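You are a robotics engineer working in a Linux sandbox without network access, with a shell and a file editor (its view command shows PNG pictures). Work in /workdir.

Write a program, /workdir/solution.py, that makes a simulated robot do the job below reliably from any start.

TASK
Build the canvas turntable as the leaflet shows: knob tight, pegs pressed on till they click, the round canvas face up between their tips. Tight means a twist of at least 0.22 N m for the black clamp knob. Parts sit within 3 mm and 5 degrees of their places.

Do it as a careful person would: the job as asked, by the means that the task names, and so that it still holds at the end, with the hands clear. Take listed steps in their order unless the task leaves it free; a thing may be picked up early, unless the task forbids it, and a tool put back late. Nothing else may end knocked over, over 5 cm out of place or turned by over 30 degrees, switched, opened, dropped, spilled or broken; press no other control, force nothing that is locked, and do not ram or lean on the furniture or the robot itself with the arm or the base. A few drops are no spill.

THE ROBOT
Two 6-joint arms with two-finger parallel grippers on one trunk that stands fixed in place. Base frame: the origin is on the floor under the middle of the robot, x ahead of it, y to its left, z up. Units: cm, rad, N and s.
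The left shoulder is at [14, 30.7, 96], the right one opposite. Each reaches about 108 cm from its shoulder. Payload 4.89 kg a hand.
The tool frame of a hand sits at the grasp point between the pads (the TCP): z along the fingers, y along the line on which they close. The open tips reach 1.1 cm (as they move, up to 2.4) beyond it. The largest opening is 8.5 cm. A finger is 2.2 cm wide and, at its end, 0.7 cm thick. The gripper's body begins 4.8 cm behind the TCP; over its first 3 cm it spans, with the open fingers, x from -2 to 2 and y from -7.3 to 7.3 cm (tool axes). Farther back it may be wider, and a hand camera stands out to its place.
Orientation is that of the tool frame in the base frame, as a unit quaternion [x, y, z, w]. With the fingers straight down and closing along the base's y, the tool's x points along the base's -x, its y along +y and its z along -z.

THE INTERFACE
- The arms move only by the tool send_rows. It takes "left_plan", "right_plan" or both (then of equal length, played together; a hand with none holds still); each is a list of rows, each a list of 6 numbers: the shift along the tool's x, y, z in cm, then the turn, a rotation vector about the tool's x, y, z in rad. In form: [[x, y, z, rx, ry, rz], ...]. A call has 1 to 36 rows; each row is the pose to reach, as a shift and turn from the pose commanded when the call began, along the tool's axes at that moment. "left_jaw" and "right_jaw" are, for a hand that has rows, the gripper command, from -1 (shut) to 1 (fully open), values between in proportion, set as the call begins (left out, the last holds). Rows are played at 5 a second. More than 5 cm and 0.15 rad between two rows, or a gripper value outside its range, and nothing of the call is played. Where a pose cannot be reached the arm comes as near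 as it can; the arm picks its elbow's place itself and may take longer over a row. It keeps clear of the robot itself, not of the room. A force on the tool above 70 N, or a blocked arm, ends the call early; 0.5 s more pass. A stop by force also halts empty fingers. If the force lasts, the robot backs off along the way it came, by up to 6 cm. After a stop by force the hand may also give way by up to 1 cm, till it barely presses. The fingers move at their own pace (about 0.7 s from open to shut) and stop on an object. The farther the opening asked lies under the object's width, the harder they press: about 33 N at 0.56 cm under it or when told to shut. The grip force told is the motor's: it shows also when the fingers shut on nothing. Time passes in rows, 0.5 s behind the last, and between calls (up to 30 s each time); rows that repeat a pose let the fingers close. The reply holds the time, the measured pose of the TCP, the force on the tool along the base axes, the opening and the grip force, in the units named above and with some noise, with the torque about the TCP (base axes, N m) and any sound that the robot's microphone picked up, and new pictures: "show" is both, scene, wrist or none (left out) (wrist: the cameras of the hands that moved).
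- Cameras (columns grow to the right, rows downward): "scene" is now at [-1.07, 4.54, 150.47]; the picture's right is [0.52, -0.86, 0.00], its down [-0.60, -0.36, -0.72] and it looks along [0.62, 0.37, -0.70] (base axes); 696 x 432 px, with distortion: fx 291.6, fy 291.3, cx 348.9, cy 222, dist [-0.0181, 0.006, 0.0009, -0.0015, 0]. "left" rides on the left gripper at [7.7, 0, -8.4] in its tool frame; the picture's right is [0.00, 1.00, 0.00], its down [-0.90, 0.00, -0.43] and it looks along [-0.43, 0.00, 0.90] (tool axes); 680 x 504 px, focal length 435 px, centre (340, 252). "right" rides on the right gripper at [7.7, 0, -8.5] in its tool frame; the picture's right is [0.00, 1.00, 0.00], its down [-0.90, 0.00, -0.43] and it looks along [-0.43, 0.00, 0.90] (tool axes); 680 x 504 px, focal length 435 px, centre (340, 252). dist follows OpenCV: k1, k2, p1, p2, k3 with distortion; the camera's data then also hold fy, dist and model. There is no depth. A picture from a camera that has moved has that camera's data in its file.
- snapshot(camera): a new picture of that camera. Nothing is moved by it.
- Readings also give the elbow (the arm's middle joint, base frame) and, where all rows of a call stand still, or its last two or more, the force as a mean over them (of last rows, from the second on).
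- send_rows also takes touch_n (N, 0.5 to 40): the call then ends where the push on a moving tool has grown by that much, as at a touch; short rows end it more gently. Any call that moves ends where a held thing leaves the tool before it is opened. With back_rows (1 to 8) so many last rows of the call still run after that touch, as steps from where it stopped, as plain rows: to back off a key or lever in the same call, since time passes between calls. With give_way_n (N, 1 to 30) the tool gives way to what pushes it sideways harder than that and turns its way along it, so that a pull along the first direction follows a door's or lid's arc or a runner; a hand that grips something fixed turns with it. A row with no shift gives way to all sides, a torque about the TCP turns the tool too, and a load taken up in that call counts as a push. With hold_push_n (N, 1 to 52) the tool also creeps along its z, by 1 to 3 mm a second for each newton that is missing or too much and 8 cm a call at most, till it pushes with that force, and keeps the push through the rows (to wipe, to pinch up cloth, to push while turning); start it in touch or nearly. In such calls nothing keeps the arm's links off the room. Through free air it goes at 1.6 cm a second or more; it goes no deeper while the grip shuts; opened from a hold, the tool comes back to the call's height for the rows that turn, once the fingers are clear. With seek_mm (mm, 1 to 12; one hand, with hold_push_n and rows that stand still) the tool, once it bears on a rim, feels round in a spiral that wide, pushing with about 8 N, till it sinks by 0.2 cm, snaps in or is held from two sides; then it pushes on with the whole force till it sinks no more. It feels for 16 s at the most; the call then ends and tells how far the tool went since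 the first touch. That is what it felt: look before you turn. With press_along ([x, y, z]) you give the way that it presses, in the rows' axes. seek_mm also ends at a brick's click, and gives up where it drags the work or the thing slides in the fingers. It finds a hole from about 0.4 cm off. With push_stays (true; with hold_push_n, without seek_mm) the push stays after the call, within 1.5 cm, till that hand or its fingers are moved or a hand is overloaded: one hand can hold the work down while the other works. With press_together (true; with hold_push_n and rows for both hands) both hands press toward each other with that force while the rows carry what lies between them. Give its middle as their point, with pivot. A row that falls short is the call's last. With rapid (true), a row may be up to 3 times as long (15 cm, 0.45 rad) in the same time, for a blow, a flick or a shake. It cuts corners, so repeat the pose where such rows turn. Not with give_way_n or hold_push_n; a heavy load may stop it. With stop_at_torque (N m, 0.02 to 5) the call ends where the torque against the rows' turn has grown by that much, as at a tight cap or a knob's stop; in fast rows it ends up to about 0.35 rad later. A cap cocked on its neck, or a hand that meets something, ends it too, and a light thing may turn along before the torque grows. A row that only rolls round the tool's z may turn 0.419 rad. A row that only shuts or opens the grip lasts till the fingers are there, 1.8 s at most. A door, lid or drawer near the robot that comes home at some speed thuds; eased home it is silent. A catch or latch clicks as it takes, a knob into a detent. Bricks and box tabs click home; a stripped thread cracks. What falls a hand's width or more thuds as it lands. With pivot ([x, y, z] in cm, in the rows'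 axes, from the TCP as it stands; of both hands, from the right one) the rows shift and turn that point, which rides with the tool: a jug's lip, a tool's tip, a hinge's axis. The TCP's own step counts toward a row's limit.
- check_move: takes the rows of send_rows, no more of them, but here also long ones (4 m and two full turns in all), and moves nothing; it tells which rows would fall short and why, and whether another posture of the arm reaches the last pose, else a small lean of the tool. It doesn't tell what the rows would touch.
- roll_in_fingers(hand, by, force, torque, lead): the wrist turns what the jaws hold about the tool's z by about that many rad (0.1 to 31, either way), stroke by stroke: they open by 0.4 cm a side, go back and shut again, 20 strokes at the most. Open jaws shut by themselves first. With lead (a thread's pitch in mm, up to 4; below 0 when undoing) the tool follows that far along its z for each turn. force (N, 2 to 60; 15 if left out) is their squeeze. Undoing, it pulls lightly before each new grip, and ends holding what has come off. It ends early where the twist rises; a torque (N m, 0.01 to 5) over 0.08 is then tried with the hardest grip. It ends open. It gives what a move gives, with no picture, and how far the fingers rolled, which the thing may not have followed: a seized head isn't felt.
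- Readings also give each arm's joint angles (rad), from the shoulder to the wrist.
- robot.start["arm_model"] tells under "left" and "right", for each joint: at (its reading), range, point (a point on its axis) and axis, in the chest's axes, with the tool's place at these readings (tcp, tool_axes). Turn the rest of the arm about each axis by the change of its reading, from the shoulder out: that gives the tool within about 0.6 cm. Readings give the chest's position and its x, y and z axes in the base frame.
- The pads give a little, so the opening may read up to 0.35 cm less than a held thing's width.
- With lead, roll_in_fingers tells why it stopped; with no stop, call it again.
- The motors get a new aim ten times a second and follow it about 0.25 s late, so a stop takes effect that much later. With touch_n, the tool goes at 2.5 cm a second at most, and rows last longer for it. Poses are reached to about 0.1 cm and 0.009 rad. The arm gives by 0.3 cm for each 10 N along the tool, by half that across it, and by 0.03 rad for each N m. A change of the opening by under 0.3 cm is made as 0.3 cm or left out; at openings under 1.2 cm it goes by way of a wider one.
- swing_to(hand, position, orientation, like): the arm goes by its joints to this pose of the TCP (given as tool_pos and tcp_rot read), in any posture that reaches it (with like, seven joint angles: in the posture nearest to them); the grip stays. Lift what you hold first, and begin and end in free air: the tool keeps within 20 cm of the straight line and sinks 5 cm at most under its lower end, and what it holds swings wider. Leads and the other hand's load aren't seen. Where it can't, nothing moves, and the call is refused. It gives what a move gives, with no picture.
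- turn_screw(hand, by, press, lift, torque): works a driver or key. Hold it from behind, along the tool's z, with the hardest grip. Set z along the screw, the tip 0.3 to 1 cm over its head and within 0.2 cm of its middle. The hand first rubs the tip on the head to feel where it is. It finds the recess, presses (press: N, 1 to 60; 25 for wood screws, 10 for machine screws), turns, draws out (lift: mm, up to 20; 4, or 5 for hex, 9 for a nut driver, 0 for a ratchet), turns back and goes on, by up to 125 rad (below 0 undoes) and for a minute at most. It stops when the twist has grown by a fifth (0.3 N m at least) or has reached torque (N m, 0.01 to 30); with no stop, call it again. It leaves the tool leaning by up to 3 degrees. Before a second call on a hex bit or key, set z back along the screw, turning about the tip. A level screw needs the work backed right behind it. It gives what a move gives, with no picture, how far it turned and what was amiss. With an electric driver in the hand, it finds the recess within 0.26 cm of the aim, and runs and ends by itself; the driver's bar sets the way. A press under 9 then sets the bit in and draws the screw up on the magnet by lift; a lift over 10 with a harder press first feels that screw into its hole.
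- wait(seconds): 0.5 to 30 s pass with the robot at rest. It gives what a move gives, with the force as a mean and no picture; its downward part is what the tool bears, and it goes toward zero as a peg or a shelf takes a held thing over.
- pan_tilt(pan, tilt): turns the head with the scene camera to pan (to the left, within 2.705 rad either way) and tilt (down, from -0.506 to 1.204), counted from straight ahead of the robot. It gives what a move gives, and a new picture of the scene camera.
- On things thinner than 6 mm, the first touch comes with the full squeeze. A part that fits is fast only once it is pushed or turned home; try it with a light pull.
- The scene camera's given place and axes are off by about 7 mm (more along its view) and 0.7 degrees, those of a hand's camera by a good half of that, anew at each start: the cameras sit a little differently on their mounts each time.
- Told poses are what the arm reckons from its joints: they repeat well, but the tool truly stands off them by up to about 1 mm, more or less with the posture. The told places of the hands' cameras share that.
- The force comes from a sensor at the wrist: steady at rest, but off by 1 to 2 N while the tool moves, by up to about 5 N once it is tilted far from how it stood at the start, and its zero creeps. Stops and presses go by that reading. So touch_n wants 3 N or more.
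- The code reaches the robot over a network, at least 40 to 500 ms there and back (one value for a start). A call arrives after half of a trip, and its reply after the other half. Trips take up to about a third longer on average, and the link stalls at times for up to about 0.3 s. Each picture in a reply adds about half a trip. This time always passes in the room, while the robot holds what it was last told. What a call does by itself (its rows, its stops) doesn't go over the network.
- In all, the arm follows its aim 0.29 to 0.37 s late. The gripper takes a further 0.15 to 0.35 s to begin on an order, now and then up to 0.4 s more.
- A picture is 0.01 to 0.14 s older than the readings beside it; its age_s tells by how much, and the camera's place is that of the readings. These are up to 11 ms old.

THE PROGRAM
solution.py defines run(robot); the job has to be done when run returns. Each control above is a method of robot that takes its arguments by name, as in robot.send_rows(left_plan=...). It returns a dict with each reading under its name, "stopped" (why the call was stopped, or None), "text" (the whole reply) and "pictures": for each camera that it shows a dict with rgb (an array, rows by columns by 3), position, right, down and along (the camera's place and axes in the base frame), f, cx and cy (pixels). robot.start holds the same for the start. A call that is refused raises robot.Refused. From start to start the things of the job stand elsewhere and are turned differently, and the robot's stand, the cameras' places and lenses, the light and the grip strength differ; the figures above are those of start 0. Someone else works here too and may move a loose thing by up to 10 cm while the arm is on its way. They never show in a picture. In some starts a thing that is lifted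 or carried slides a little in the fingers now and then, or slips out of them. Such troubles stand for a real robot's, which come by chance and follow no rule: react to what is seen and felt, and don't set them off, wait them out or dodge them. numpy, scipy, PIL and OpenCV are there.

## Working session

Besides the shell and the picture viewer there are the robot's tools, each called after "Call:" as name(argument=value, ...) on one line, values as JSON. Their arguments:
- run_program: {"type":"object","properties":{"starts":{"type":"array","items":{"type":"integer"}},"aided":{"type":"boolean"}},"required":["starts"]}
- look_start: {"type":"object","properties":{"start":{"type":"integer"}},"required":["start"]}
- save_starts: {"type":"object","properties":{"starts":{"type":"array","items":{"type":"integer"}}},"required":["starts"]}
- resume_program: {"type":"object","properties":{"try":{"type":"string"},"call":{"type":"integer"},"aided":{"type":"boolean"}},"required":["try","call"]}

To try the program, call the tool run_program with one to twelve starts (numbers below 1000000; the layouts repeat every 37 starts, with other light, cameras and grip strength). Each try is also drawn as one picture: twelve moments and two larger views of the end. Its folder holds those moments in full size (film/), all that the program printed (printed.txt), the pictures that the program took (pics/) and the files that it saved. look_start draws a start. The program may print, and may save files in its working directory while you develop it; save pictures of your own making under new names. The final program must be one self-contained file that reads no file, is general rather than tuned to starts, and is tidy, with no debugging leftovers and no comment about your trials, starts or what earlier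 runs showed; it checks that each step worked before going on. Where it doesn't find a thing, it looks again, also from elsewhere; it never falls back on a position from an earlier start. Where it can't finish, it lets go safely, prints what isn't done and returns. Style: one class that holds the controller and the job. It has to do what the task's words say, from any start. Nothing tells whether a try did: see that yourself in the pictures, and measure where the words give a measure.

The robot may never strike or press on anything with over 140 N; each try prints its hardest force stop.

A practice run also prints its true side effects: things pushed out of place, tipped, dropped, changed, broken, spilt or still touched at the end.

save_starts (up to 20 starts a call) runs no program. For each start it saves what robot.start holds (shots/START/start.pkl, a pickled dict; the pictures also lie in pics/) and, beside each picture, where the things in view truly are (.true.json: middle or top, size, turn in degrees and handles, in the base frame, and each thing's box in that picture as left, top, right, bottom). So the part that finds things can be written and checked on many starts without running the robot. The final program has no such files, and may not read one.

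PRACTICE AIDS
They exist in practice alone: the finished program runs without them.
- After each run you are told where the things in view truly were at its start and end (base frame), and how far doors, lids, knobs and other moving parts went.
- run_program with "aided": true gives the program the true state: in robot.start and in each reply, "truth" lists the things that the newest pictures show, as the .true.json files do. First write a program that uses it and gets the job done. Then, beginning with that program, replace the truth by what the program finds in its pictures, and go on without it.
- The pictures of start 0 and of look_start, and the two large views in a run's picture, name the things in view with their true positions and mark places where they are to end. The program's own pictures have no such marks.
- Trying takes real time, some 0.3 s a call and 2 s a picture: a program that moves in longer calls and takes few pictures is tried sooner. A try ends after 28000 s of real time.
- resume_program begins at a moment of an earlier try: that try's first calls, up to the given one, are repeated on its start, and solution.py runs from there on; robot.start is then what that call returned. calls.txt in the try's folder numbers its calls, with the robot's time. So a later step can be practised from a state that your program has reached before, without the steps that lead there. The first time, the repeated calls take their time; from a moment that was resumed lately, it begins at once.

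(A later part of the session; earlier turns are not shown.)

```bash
                askew = detect_askew(view, name, self.loose[name] + placed)
                self.note(name, [pose for _, pose in askew if self.in_work_zone(pose)][:1])
        view.blockers = before

    def note(self, name, poses):
        for pose in poses:
            if self.in_work_zone(pose) and all(gap(pose[:3, 3], other[:3, 3]) > 2.1
                                               for other in self.loose[name]):
                self.loose[name].append(pose)

    def forget(self, name, pose):
        self.loose[name] = [other for other in self.loose[name] if gap(other[:3, 3], pose[:3, 3]) > 2]

''')
rep('''        x, y, _ = self.loose["canvas"][0][:3, 3] - pegs
        self.rack_heading = np.arctan2(y, x)
''','''        canvas = self.loose["canvas"][0][:3, 3]
        self.rack = upright(np.r_[canvas[:2], TABLE], np.arctan2(*(canvas - pegs)[1::-1]))
        self.homes = {name: list(places) for name, places in self.loose.items()}
''')
between('''    def look_at_turntable(''','''    def measure_grip(''','''    def look_at_turntable(self, heading, aim=(0, 0, 0)):
        """Looks at the turntable, and at the held part; gives the picture once the platter rests."""
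        height = 22 if self.has("platter") else 20
        ahead = -0.3 if self.held and self.held.name == "platter" else 5
        for attempt in range(6):
            point = carry(self.stand, 0.5 * np.asarray(aim))
            point[2] = 81.2 if self.has("platter") else 78.4
            if attempt in (2, 4):
                self.travel(viewpoint(point, heading + 0.3 * attempt - 0.9, 40, 2 * ahead - 1))
            else:
                self.travel(viewpoint(point, heading, height, ahead))
            view, before = self.look(), self.stand
            view.blockers += [(PARTS[name].shape, pose) for name, places in self.loose.items()
                              for pose in places if gap(pose[:3, 3], self.stand[:3, 3]) < 10]
            if self.held:
                self.measure_grip(view)
            if self.follow(view) or self.follow(view, wide=True):
                if (attempt not in (2, 4) and gap(before[:3, 3], self.stand[:3, 3]) < 1.5
                        and abs(wrap(yaw_of(before) - yaw_of(self.stand))) < 0.04):
                    return view
        raise RuntimeError("the turntable isn't to be seen at rest")

''')
between('''    def measure_grip(''','''    # Picking up''','''    def measure_grip(self, view):
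        """Measures how the held part sits between the fingers; tells whether it could."""
        held = self.held
        shape, expected = PARTS[held.name].shape, view.tool @ held.grip
        twist = 0.02 if held.name in ("arm", "platter") else 0.0
        if held.name == "canvas":
            free = [0, 0, 0.1, 0.02, 0.02, 0]
            pose = sweep(view, CANVAS_RIM, expected, [0, 0, 0.25, 0.04, 0.04, 0])
            pose = between_ends(view, fit(view, CANVAS_RIM, pose, free)[0])
            pose, support = fit(view, CANVAS_RIM, pose, free)
            sure = support > 0.25
        else:
            free = [0.5, 0.2, 0.5, 0.01, 0.1, twist]
            pose = sweep(view, shape, expected, [0.4, 0.2, 0, 0, 0, 0])
            pose, _ = fit(view, shape, pose, [0.5, 0.2, 0, 0, 0, twist])
            slid, support = fit(view, shape, pose, free)
            change = np.linalg.inv(pose) @ slid
            if abs(change[2, 3]) > 0.14 or tilt_of(change) > 0.045:
                pose = slid
            for tilts in ([0.0], np.linspace(-0.6, 0.6, 13)):
                for tilt in tilts if support < 0.6 else ():
                    trial = nudged(expected, np.array([0, 0, 0, 0, tilt, 0]))
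                    trial = sweep(view, shape, trial, [1.2, 0, 0.9, 0, 0, 0])
                    trial, share = fit(view, shape, trial, free)
                    if share > support + 0.03:
                        pose, support = trial, share
            sure = support > 0.4
        if sure:
            held.grip = np.linalg.inv(view.tool) @ pose
        view.blockers.append((shape, view.tool @ held.grip))
        return sure

''')
between('''    # Picking up''','''    # The knob''','''    # Picking up

    def find(self, name):
        """Looks at a loose part from close by, searching first for one that has gone astray."""
        part = PARTS[name]
        height, ahead = (29, 6.5) if part.face[1] > 5 else (21, 5.5)
        spots = self.spots_round(self.stand[:3, 3])
        if self.lost is not None:
            spots = [self.lost[:3, 3], self.lost[:3, 3] + (-9, 6, 0), self.lost[:3, 3] + (5, -10, 0)] + spots
            self.lost = None
        misses = 0
        while misses < 5:
            if self.missing(name) and spots:
                self.record(self.overlook(spots.pop(0)), name)
            elif self.loose[name]:
                pose = min(self.loose[name], key=lambda pose: gap(pose[:3, 3], self.stand[:3, 3]))
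                point = carry(pose, part.pinch * UP) - part.pinch * UP
                heading = self.easy_heading(point) + (0, 0.7, -0.7, 1.4, -1.4)[misses]
                if name != "canvas" and tilt_of(pose) < 0.05 and not misses:
                    heading = yaw_of(self.best_grasp(name, pose)[0]) + np.pi
                self.travel(viewpoint(point, heading, height, ahead),
                            opening=min(part.width + 1.4, 8.5) if name != "canvas" else 8.5)
                view = self.look()
                self.forget(name, pose)
                remembered = list(self.loose[name])
                self.record(view, name)
                for other in self.loose[name]:
                    if gap(other[:3, 3], pose[:3, 3]) < 2 and all(other is not old for old in remembered):
                        return self.settled(view, name, other)
                spots, misses = [point] + spots, misses + 1
            elif part.face[2] < 3 and name != "canvas" and self.shift_canvas():
                spots = [carry(self.rack, (-10, 0, 0))]
            else:
                break
        raise RuntimeError(f"the {name} isn't to be found")

    def settled(self, view, name, pose):
        """The pose measured again at the height at which a level part must be resting."""
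        part = PARTS[name]
        height = min((part.rest, BOARD, TABLE), key=lambda z: abs(z - pose[2, 3]))
        if tilt_of(pose) > 0.07 or abs(height - pose[2, 3]) > 0.7:
            return pose
        eye = view.camera[:3, 3]
        point = eye + (pose[:3, 3] - eye) * (height - eye[2]) / (pose[2, 3] - eye[2])
        twist = 0.05 if name in ("arm", "platter") else 0.0
        return fit(view, part.shape, upright(point, yaw_of(pose)), [1, 1, 0, 0, 0, twist])[0]

    def roomiest(self, name, place, tools, costs):
        """Of tool poses at a part's place, the one that best keeps clear of all else, with its room."""
        things = [(self.built(), self.stand), (RACK, self.rack), (BOUNDS, self.rack)]
        things += [(PARTS[kind].shape, pose) for kind, places in self.loose.items() for pose in places
                   if kind != name or gap(pose[:3, 3], place[:3, 3]) > 2]
        balls = np.array([hand_balls(tool, PARTS[name].width + 1.4, unit(
            self.easy_heading(backed(tool, 24.2)[:3, 3]) + np.pi / 2)) for tool in tools])
        centres, radii = balls[..., :3].reshape(-1, 3), balls[..., 3].ravel()
        room = [distance_to(shape, carry(np.linalg.inv(pose), centres)) for shape, pose in things]
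        room.append(np.where(radii > 0, centres[:, 2] - BOARD, 2))
        room.append(np.hypot(*(centres - self.bases["left"])[:, :2].T) - 6)
        room = (np.min(room, 0) - radii).reshape(len(tools), -1).min(1)
        worth = np.minimum(room, 2) - costs - 10 * (room < 0.15)
        for index, tool in enumerate(tools):
            wrist = abs(self.wrist_turn(tool[:3, 3], yaw_of(tool) + np.pi))
            worth[index] -= 0.3 * wrist + 20 * (wrist > 2.75 - 0.5 * (np.pi - tilt_of(tool)))
            worth[index] -= sum(1.5 for other in self.blocked if gap(other[:3, 3], tool[:3, 3]) < 2
                                and abs(other[:3, 1] @ tool[:3, 1]) > 0.85)
        return tools[worth.argmax()], room[worth.argmax()]

    def grasp_at(self, name, pose, axes):
        """The tool pose with these axes that pinches the part and keeps the tips off the ground."""
        part = PARTS[name]
        tips = carry(pose, part.pinch * UP) + (part.pinch - part.grip) * axes[:, 2]
        lowest = extent(part.shape, pose)[0][2]
        floor = max(lowest + min(part.grip, 0.08), (BOARD if lowest > BOARD - 0.3 else TABLE) + 0.08)
        corner = tips[2] - np.abs(axes[2, :2]) @ (1.1, part.width / 2 + 1)
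        return backed(pose_of(tips + max(floor - corner, 0) * UP, axes), finger_reach(part.width))

    def best_grasp(self, name, pose):
        """How to take a part: along its axis if that can be done, else leaning; with the room left."""
        count = {"arm": 2, "platter": 4}.get(name, 24)
        if count == 24:
            way = np.arctan2(pose[2, 1], pose[2, 0]) if tilt_of(pose) > 0.02 else (
                self.easy_heading(pose[:3, 3]) - yaw_of(pose))
            pose = pose @ upright((0, 0, 0), way)
        tools, costs = [], []
        for lean in (0, 0.6, -0.6, -0.8, -1.0)[:1 if name == "platter" else 5]:
            for heading in 2 * np.pi * np.arange(count) / count:
                axes = pose[:3, :3] @ fingers_down(heading, lean)
                if axes[2, 2] < -0.5:
                    tools.append(self.grasp_at(name, pose, axes))
                    costs.append(4 * (lean != 0) + abs(lean) + 5 * abs(axes[2, 1]))
        if not tools:
            raise RuntimeError(f"the {name} lies upside down")
        return self.roomiest(name, pose, tools, np.array(costs))

    def grasp(self, name):
        """Closes the fingers on a loose part; tells whether it got that far."""
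        part, pose = PARTS[name], self.find(name)
        goal, room = self.best_grasp(name, pose)
        if room < 0.15 and self.make_room(name, pose):
            return False
        if name != "arm":
            pose = pose @ upright((0, 0, 0), yaw_of(np.linalg.inv(pose) @ goal) + np.pi)
        hover = 5.0 if name == "peg" else 3.5
        if self.travel(backed(goal, hover)):
            view = self.look()
            view.blockers += [(self.built(), self.stand), (RACK, self.rack)]
            slack = float(tilt_of(pose) > 0 or pose[2, 3] not in (part.rest, BOARD, TABLE))
            pose = sweep(view, part.shape, pose, [0.3, 0.3, 0.3 * slack, 0, 0, 0])
            pose, support = fit(view, part.shape, pose, [1, 1, 0.3 * slack, 0.03 * slack, 0.03 * slack,
                                                         0.03 * (name in ("arm", "platter"))])
            if support < 0.45:
                return False
            goal = self.grasp_at(name, pose, self.tool[:3, :3])
            if self.move(goal, 0.5, touch_n=5):
                self.move(backed(self.tool, 0.1))
        if np.linalg.norm(self.tool[:3, 3] - goal[:3, 3]) > 0.3 + 0.6 * (part.pinch - part.grip):
            self.blocked.append(goal)
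            self.move(backed(self.tool, hover))
            return False
        self.set_opening(0)
        grip = np.linalg.inv(self.tool) @ pose
        grip[1, 3] = 0
        self.held = SimpleNamespace(name=name, grip=grip)
        self.forget(name, pose)
        return True

    def vacant(self, names):
        """The places where parts of these kinds were laid out and nothing lies now."""
        return [home for name in names for home in self.homes[name] if all(
            gap(home[:3, 3], pose[:3, 3]) > 3.5 for places in self.loose.values() for pose in places)]

    def set_down(self):
        """Stands the held part upright on a vacant place of its kind, to be taken anew."""
        name, grip = self.held.name, self.held.grip
        shape, tools, places = PARTS[name].shape, [], []
        for home in self.vacant([name]) or self.homes[name]:
            for yaw in np.arange(0, 6.28, np.pi if name == "arm" else np.pi / 12):
                pose = home @ upright((0, 0, 0), yaw)
                shift = np.mean(extent(shape, home), 0) - np.mean(extent(shape, pose), 0)
                places.append(pose_of(shift) @ pose)
                tools.append(places[-1] @ np.linalg.inv(grip))
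        goal = self.roomiest(name, self.stand, tools, 0)[0]
        self.travel(raised(goal, 3))
        self.move(raised(goal, -0.4), 0.3, touch_n=4)
        self.release()
        self.loose[name].append(goal @ grip)
        self.move(backed(self.tool, 5), 1.5)

    def make_room(self, name, pose):
        """Frees a part that the fingers can't get round; tells whether it tried."""
        if gap(pose[:3, 3], self.rack[:3, 3]) < 12 and self.shift_canvas():
            return True
        homes = self.vacant(("bearing", "ring", "knob"))
        if name == "peg" or tilt_of(pose) > 0.1 or abs(pose[2, 3] - BOARD) > 0.3 or not homes:
            return False
        way = min((home[:3, 3] - pose[:3, 3] for home in homes), key=np.linalg.norm) * (1, 1, 0)
        way *= min(1, 8 / np.linalg.norm(way))
        axes = fingers_down(np.arctan2(-way[1], -way[0]), 0.35)
        top = backed(pose_of(carry(pose, PARTS[name].face[2] * UP) - 0.7 * way / np.linalg.norm(way) * 0,
                             axes), 2.4)
        self.travel(backed(top, 2), opening=0)
        self.move(backed(top, -1), 0.3, touch_n=4)
        start = self.tool
        self.play(stretch(start, pose_of(way) @ start, 0.4), hold_push_n=5,
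                  press_along=(-UP @ start[:3, :3]).tolist())
        self.move(backed(self.tool, 3), 1.0)
        self.forget(name, pose)
        self.lost = self.tool
        return True

    def shift_canvas(self):
        """Slides the canvas along its rack, off what lies under it; tells whether it did."""
        if not self.loose["canvas"] or gap(self.loose["canvas"][0][:3, 3], self.rack[:3, 3]) > 2:
            return False
        start, end = (pose_of(carry(self.rack, (along, 0, 7.8)), fingers_down(yaw_of(self.rack)))
                      for along in (-10, -3.4))
        self.travel(raised(start, 2), opening=0)
        self.move(start, 0.5, touch_n=5)
        self.move(end, 0.4, touch_n=10)
        self.move(start, 1.5)
        self.loose["canvas"] = [upright(carry(self.rack, (5.3, 0, PARTS["canvas"].rest - TABLE)))]
        return True

    # Putting on

    def next_piece(self, name):
        """Where the next part of this kind belongs: (name, height, radius, bearing) on the stand."""
        radius = {"arm": ARM_RADIUS, "peg": STUD_RADIUS}.get(name, 0.0)
        taken = [piece[3] for piece in self.pieces if piece[0] == name]
        options = [(name, PARTS[name].seat - TABLE, radius, row)
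                   for row in (ROWS if radius else [0.0]) if row not in taken]
        begun = [piece for piece in options if self.held and self.on_pin(piece)]
        if name == "arm" and not begun:
            back = np.pi * (self.held.grip[0, 0] > 0)
            return min(options, key=lambda piece: abs(self.wrist_turn(
                self.stand[:3, 3], yaw_of(self.stand) + piece[3] + back)))
        return (begun + options)[0]

    def place_of(self, piece):
        """A piece's pose; a round part is turned to the gap between two arms that faces the robot."""
        name, height, radius, bearing = piece
        point, yaw = carry(self.stand, radius * unit(bearing) + height * UP), yaw_of(self.stand)
        return upright(point, yaw + bearing if name == "arm" else self.gap_heading())

    def gap_heading(self):
        easy = self.easy_heading(self.stand[:3, 3])
        return easy + wrap(yaw_of(self.stand) - easy, np.pi / 2)

    def target(self, view, piece):
        """The pose at which the held part has to end; a peg goes by the arm that carries it."""
        seat = self.place_of(piece)
        if piece[0] == "peg":
            arm = self.place_of(("arm", PARTS["arm"].seat - TABLE, ARM_RADIUS, piece[3]))
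            view.blockers.append((self.built([p for p in self.pieces if p[0] in ("ring", "knob")]),
                                  self.stand))
            arm, support = fit(view, PARTS["arm"].shape, arm, [0.1, 0.1, 0, 0, 0, 0.02])
            if support > 0.5:
                seat[:2, 3] = carry(arm, [STUD_RADIUS - ARM_RADIUS, 0, 0])[:2]
        return seat

    def holding(self, pose):
        """The tool pose at which the held part has this pose."""
        return pose @ np.linalg.inv(self.held.grip)

    @property
    def carried(self):
        """The pose of the held part."""
        return self.tool @ self.held.grip

    def on_pin(self, piece):
        """Whether the held part is threaded over its pin."""
        now, seat = self.carried, self.place_of(piece)
        return (gap(now[:3, 3], seat[:3, 3]) < 0.4 and tilt_of(now) < 0.15
                and now[2, 3] < PARTS[piece[0]].pin + 0.1
                and (piece[0] != "arm" or abs(wrap(yaw_of(now) - yaw_of(seat))) < 0.15))

    def thread(self, piece):
        """Brings the held part over its pin and lowers it till it touches; tells whether it got there."""
        part = PARTS[piece[0]]
        heading = yaw_of(self.holding(self.place_of(piece))) + np.pi
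        seat = self.target(self.look_at_turntable(heading, piece[2] * unit(piece[3])), piece)
        for _ in range(3):
            if self.move(self.holding(raised(seat, part.pin + 0.5 - part.seat)), 2.5, touch_n=8):
                return False
            self.measure_grip(self.look())
            now = self.carried
            if gap(now[:3, 3], seat[:3, 3]) < 0.25 and tilt_of(now) < 0.03:
                break
        self.idle_force = self.reading["left_ft_force"][2]
        above = pose_of(np.r_[seat[:2, 3] - now[:2, 3], part.pin - now[2, 3]]) @ self.tool
        depths = np.r_[np.arange(-0.35, 0.6, 0.08), np.arange(0.7, part.pin - part.seat + 0.5, 0.25)]
        self.play([raised(above, -depth) for depth in depths], touch_n=4)
        return True

    def work_down(self, name):
        """Pushes, twists and wiggles the held part down its pin; tells whether it went all the way."""
        part = PARTS[name]
        enough = part.seat + {"washer": 0.5, "peg": 0.5}.get(name, 0.17)
        tries = [(10, 0, 0), (10, 0, 2), (10, 0, 4)]
        if name not in ("arm", "peg"):
            tries = [(5, 0, 0)] + 5 * [(5, 0.11, 0)] + [(8, 0, 2)] + 5 * [(8, -0.11, 0)] + [(10, 0, 4)]
        for force, twist, seek in tries:
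            before = self.carried
            if before[2, 3] < enough:
                break
            self.push(force, goal=turned(self.tool, twist * UP, before[:3, 3]) if twist else None,
                      **{"seek_mm": seek} if seek else {})
            if enough < self.carried[2, 3] < before[2, 3] - 0.3 and name != "peg":
                self.move(raised(self.tool, part.seat - 0.3 - self.carried[2, 3]), 0.25, touch_n=5)
        return self.carried[2, 3] < enough

    def click_peg(self, piece):
        """Presses the held peg till it clicks, leaning outward as the platter gives under it."""
        lean = 0.04 * unit(yaw_of(self.stand) + piece[3] + np.pi / 2)
        self.push(28, rows=6, goal=turned(self.tool, lean, np.r_[self.carried[:2, 3], 79.4]))
        for force in (40, 50):
            if not self.clicked:
                self.push(force, rows=6)

    def release(self):
        width, self.held = PARTS[self.held.name].width, None
        self.set_opening(width + 1.3)

    def seated(self, piece):
        """Looks whether the part lies in its place on the turntable, from a second side if need be."""
        name, before, others = piece[0], self.stand, self.built()
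        self.pieces.append(piece)
        point = carry(self.stand, 0.5 * piece[2] * unit(piece[3]))
        point[2] = 85.7 if name == "canvas" else 81.2 if self.has("platter") else 78.4
        lean = 0.1 if name == "peg" else 0.0
        for aside, height in ((0, 22), (0.6, 26)):
            self.travel(viewpoint(point, self.gap_heading() + aside, height, 5))
            view = self.look()
            if self.follow(view) or self.follow(view, wide=True):
                view.blockers.append((others, self.stand))
                seat = self.place_of(piece)
                pose = sweep(view, PARTS[name].shape, seat, [0.1, 0.1, 0, lean, lean, 0])
                pose, support = fit(view, PARTS[name].shape, pose, [0.2, 0.2, 0.2, 0.03, 0.03, 0.02])
                if (support > 0.45 and gap(pose[:3, 3], seat[:3, 3]) < 0.3 and tilt_of(pose) < 0.07 + lean
                        and abs(pose[2, 3] - seat[2, 3]) < 0.5 and face_colour(view, name, pose) > 0.3):
                    return True
            self.stand = before
        self.lost = self.place_of(self.pieces.pop())
        return False

    def add(self, name):
        """Fetches a part and puts it on; tells whether it is in its place."""
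        if not self.grasp(name):
            return False
        piece, self.clicked = self.next_piece(name), False
        threaded = self.on_pin(piece)
        if not threaded:
            self.move(backed(self.tool, 4), 1.0)
            if not self.measure_grip(self.look()) or self.held.grip[2, 2] > -0.92:
                self.set_down()
                return False
            if name == "platter":
                x, y, _ = self.stand[:3, 3] - self.bases["right"]
                self.stand = upright(self.stand[:3, 3], np.arctan2(y, x) - ROWS[0])
        for _ in range(4):
            if (threaded or self.thread(piece)) and self.work_down(name):
                break
            self.ease_off()
            self.move(raised(self.tool, 3), 1.0)
            threaded = False
        else:
            self.set_down()
            return False
        if name == "peg":
            self.click_peg(piece)
        self.ease_off()
        if name == "platter":
            self.stand = upright(self.stand[:3, 3], yaw_of(self.stand) + wrap(
                yaw_of(self.carried) - yaw_of(self.stand), np.pi / 2))
        self.release()
        if name == "knob":
            self.tighten()
            piece = (name, KNOB_HEIGHT - TABLE, 0.0, 0.0)
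        if name == "peg" and not self.clicked:
            print("A peg was pressed hard, but no click was heard.")
        return self.seated(piece)

''')
between('''    def fingers_down_again(''','''def run(robot)''','''    def fingers_down_again(self):
        """Draws a level hand back, lifts it and swings it into its usual posture."""
        if abs(self.tool[2, 1]) > 0.8:
            back = backed(self.tool, 4.6)
            high = turned(raised(back, max(99 - back[2, 3], 0)), 0.4 * -back[:3, 0], back[:3, 3] * (1, 1, 0) + 99 * UP)
            self.play(stretch(self.tool, back, 1.0) + stretch(back, high, 2.0) + [high])
            point = np.r_[self.stand[:2, 3], 103.0]
            self.swing(pose_of(point, fingers_down(self.easy_heading(point))),
                       [-0.35, 0.1, 0, 1.8, 1.9, 1.57, 0])

    def canvas_heading(self):
        """A heading through a gap between two pegs that keeps the wrist away from the trunk."""
        x, y, _ = self.stand[:3, 3] - self.bases["left"]
        wanted = np.arctan2(y, x) + 0.45
        off = wrap(yaw_of(self.stand) - wanted, np.pi / 2)
        return wanted + off - np.clip(off, -0.22, 0.22)

    def pick_canvas(self):
        """Takes the canvas by its faces, from its rack or off the pegs; tells whether it is held."""
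        pose = self.find("canvas")
        if pose[2, 3] < PARTS["canvas"].rest - 1.5:
            raise RuntimeError("the canvas lies flat, where no finger gets under it")
        heading, dip = yaw_of(self.rack) - 0.09, 0.31
        if gap(pose[:3, 3], self.stand[:3, 3]) < 10:
            self.look_at_turntable(self.gap_heading())
            heading, dip = self.canvas_heading(), 0.1
        ahead, axes, level = unit(heading), self.sideways(heading, dip), self.sideways(heading)
        bite = carry(pose, 0.8 * UP + (-6.25 * ahead + 0.5 * unit(heading + np.pi / 2)) @ pose[:3, :3])
        goal = backed(pose_of(bite, axes), 0.75)
        before = pose_of(-4.8 * ahead) @ goal
        start = np.r_[62.0, bite[1], 104.0]
        self.travel(pose_of(start, fingers_down(self.easy_heading(start))), opening=3.6)
        self.swing(pose_of(np.r_[before[:2, 3], 99.0], self.sideways(heading, 0.31)),
                   [0.15, 0.7, 0, 1.6, 0.5, -2.3, -1.35])
        self.move(raised(before, 3))
        self.move(before, 0.6, touch_n=6)
        view = self.look()
        seen = sweep(view, PARTS["canvas"].shape, pose, [0.5, 0.5, 0.2, 0, 0, 0])
        seen, support = fit(view, PARTS["canvas"].shape, seen, [0.2, 0.2, 0.1, 0.01, 0.01, 0])
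        if support < 0.3 or self.move(goal, 0.5, touch_n=6):
            return False
        self.set_opening(0)
        grip = np.linalg.inv(pose_of(axes=self.sideways(0))) @ pose_of((6.8, -0.5, -0.8))
        self.held = SimpleNamespace(name="canvas", grip=grip)
        self.loose["canvas"] = []
        self.move(backed(pose_of(bite + 3.5 * UP, level), 0.75), 0.4)
        return True

    def lay_canvas(self, piece):
        """Lowers the held canvas between the tips of the pegs, feeling round if it lands on one."""
        pegs = self.built([other for other in self.pieces if other[0] in ("ring", "knob", "peg")])
        self.move(raised(self.tool, 96 - self.tool[2, 3]), 1.5)
        for height in (8.0, 3.5, 1.8):
            self.move(self.holding(upright(self.place_of(piece)[:3, 3] + height * UP,
                                           self.canvas_heading())), 2.5)
            view = self.look()
            self.measure_grip(view)
            stand = sweep(view, pegs, best_turn(view, pegs, self.stand) if height > 5 else self.stand,
                          [0.3, 0.3, 0.2, 0, 0, 0.03])
            stand, support = fit(view, pegs, stand, [1, 1, 0.3, 0, 0, 0.05])
            if support > 0.4:
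                self.stand = upright(np.r_[stand[:2, 3], TABLE], yaw_of(stand))
        seat = self.place_of(piece)[:3, 3]
        goal = pose_of(seat - self.carried[:3, 3]) @ self.tool
        offsets = [0 * UP] + [radius * unit(yaw_of(self.stand) + angle) for radius in (0.3, 0.6)
                              for angle in np.pi / 4 * np.array([0, 4, 2, 6, 1, 5, 3, 7])]
        for offset in offsets:
            self.move(pose_of(offset + 1.5 * UP) @ goal, 0.5)
            self.play([pose_of(offset + height * UP) @ goal for height in np.arange(1.4, -0.6, -0.12)],
                      touch_n=3)
            if self.carried[2, 3] < seat[2] + 0.5:
                break
            self.play([raised(self.tool, 0.6)])
        self.release()
        self.fingers_down_again()

    def add_canvas(self):
        """Fetches the canvas and lays it on the pegs; tells whether it is in its place."""
        piece = self.next_piece("canvas")
        if not self.pick_canvas():
            return False
        self.lay_canvas(piece)
        return self.seated(piece)

    # The whole job

    def attempt(self, name):
        try:
            return self.add_canvas() if name == "canvas" else self.add(name)
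        except InterruptedError as slip:
            print(slip)
            return False

    def build(self):
        self.park_right_hand()
        self.find_foot()
        self.survey()
        while self.to_do:
            if not any(self.attempt(self.to_do[0]) for _ in range(8)):
                raise RuntimeError(f"the {self.to_do[0]} won't go into its place")
            self.to_do.pop(0)

    def let_go(self):
        """Leaves both hands empty and clear of the work."""
        with suppress(InterruptedError):
            if self.held and self.held.name == "canvas":
                self.lay_canvas(self.next_piece("canvas"))
            elif self.held:
                self.set_down()
        self.fingers_down_again()
        self.set_opening(max(self.reading["left_opening"], 5.6))
        self.move(backed(self.tool, 6))
        self.free_platter()


''')
rep(''' - 0.7 * way / np.linalg.norm(way) * 0,
                             axes), 2.4)''',''', axes), 2.4)''')
rep('''            high = turned(raised(back, max(99 - back[2, 3], 0)), 0.4 * -back[:3, 0], back[:3, 3] * (1, 1, 0) + 99 * UP)
''','''            high = pose_of(np.r_[back[:2, 3], 99.0], self.sideways(np.arctan2(*back[1::-1, 2]), 0.4))
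''')
open(p,'w').write(s)
p='src/a_vision.py'; s=open(p).read()
rep('from itertools import product','from contextlib import suppress\nfrom itertools import product')
open(p,'w').write(s)

p='src/c_dev.py'; s=open(p).read()
between("spy('target')","spy('calibrate'","spy('target'); spy('work_down', lambda s, a, r: round(s.carried[2, 3], 2)); spy('seated', lambda s, a, r: tr(a[0][0])); spy('grasp'); spy('pick_canvas'); spy('best_grasp'); spy('make_room'); spy('shift_canvas'); spy('set_down')\n")
rep("summary('add'); summary('add_canvas')","summary('attempt')")
rep("    if not s.held: return 'LOST'\n","")
rep("DEFAULTS = {}","DEFAULTS = {'blocked': []}")
open(p,'w').write(s)
E
./mk.sh dev; awk 'length>110' solution.py | head -5 | cut -c1-150
```

```text
1554 solution.py
        if f.f_code.co_name in TurntableBuilder.__dict__ and f.f_code.co_name not in ('send', 'play', 'look', 'build'): names.append(f.f_code.co_name)
    def __init__(s, r): s.r = r; s.start = r.start; s.Refused = r.Refused; s.n = 0; s.last = r.start; s.out = open('log.pk', 'wb')
                pickle.dump(dict(n=s.n, where=w, pic=pic, truth=x.get('truth'), opening=s.last['left_opening'], state={k: v for k, v in b.__dict__.ite
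                ex = [l[:110] for l in x['text'].split('\n') if not l.startswith(('left_', 'right_', 'chest', 'head ', 'clock', 'left joints', 'right 
                op = {k: (round(v, 2) if isinstance(v, float) else v) for k, v in kw.items() if not k.endswith('plan') and k not in ('press_along', 'p
```

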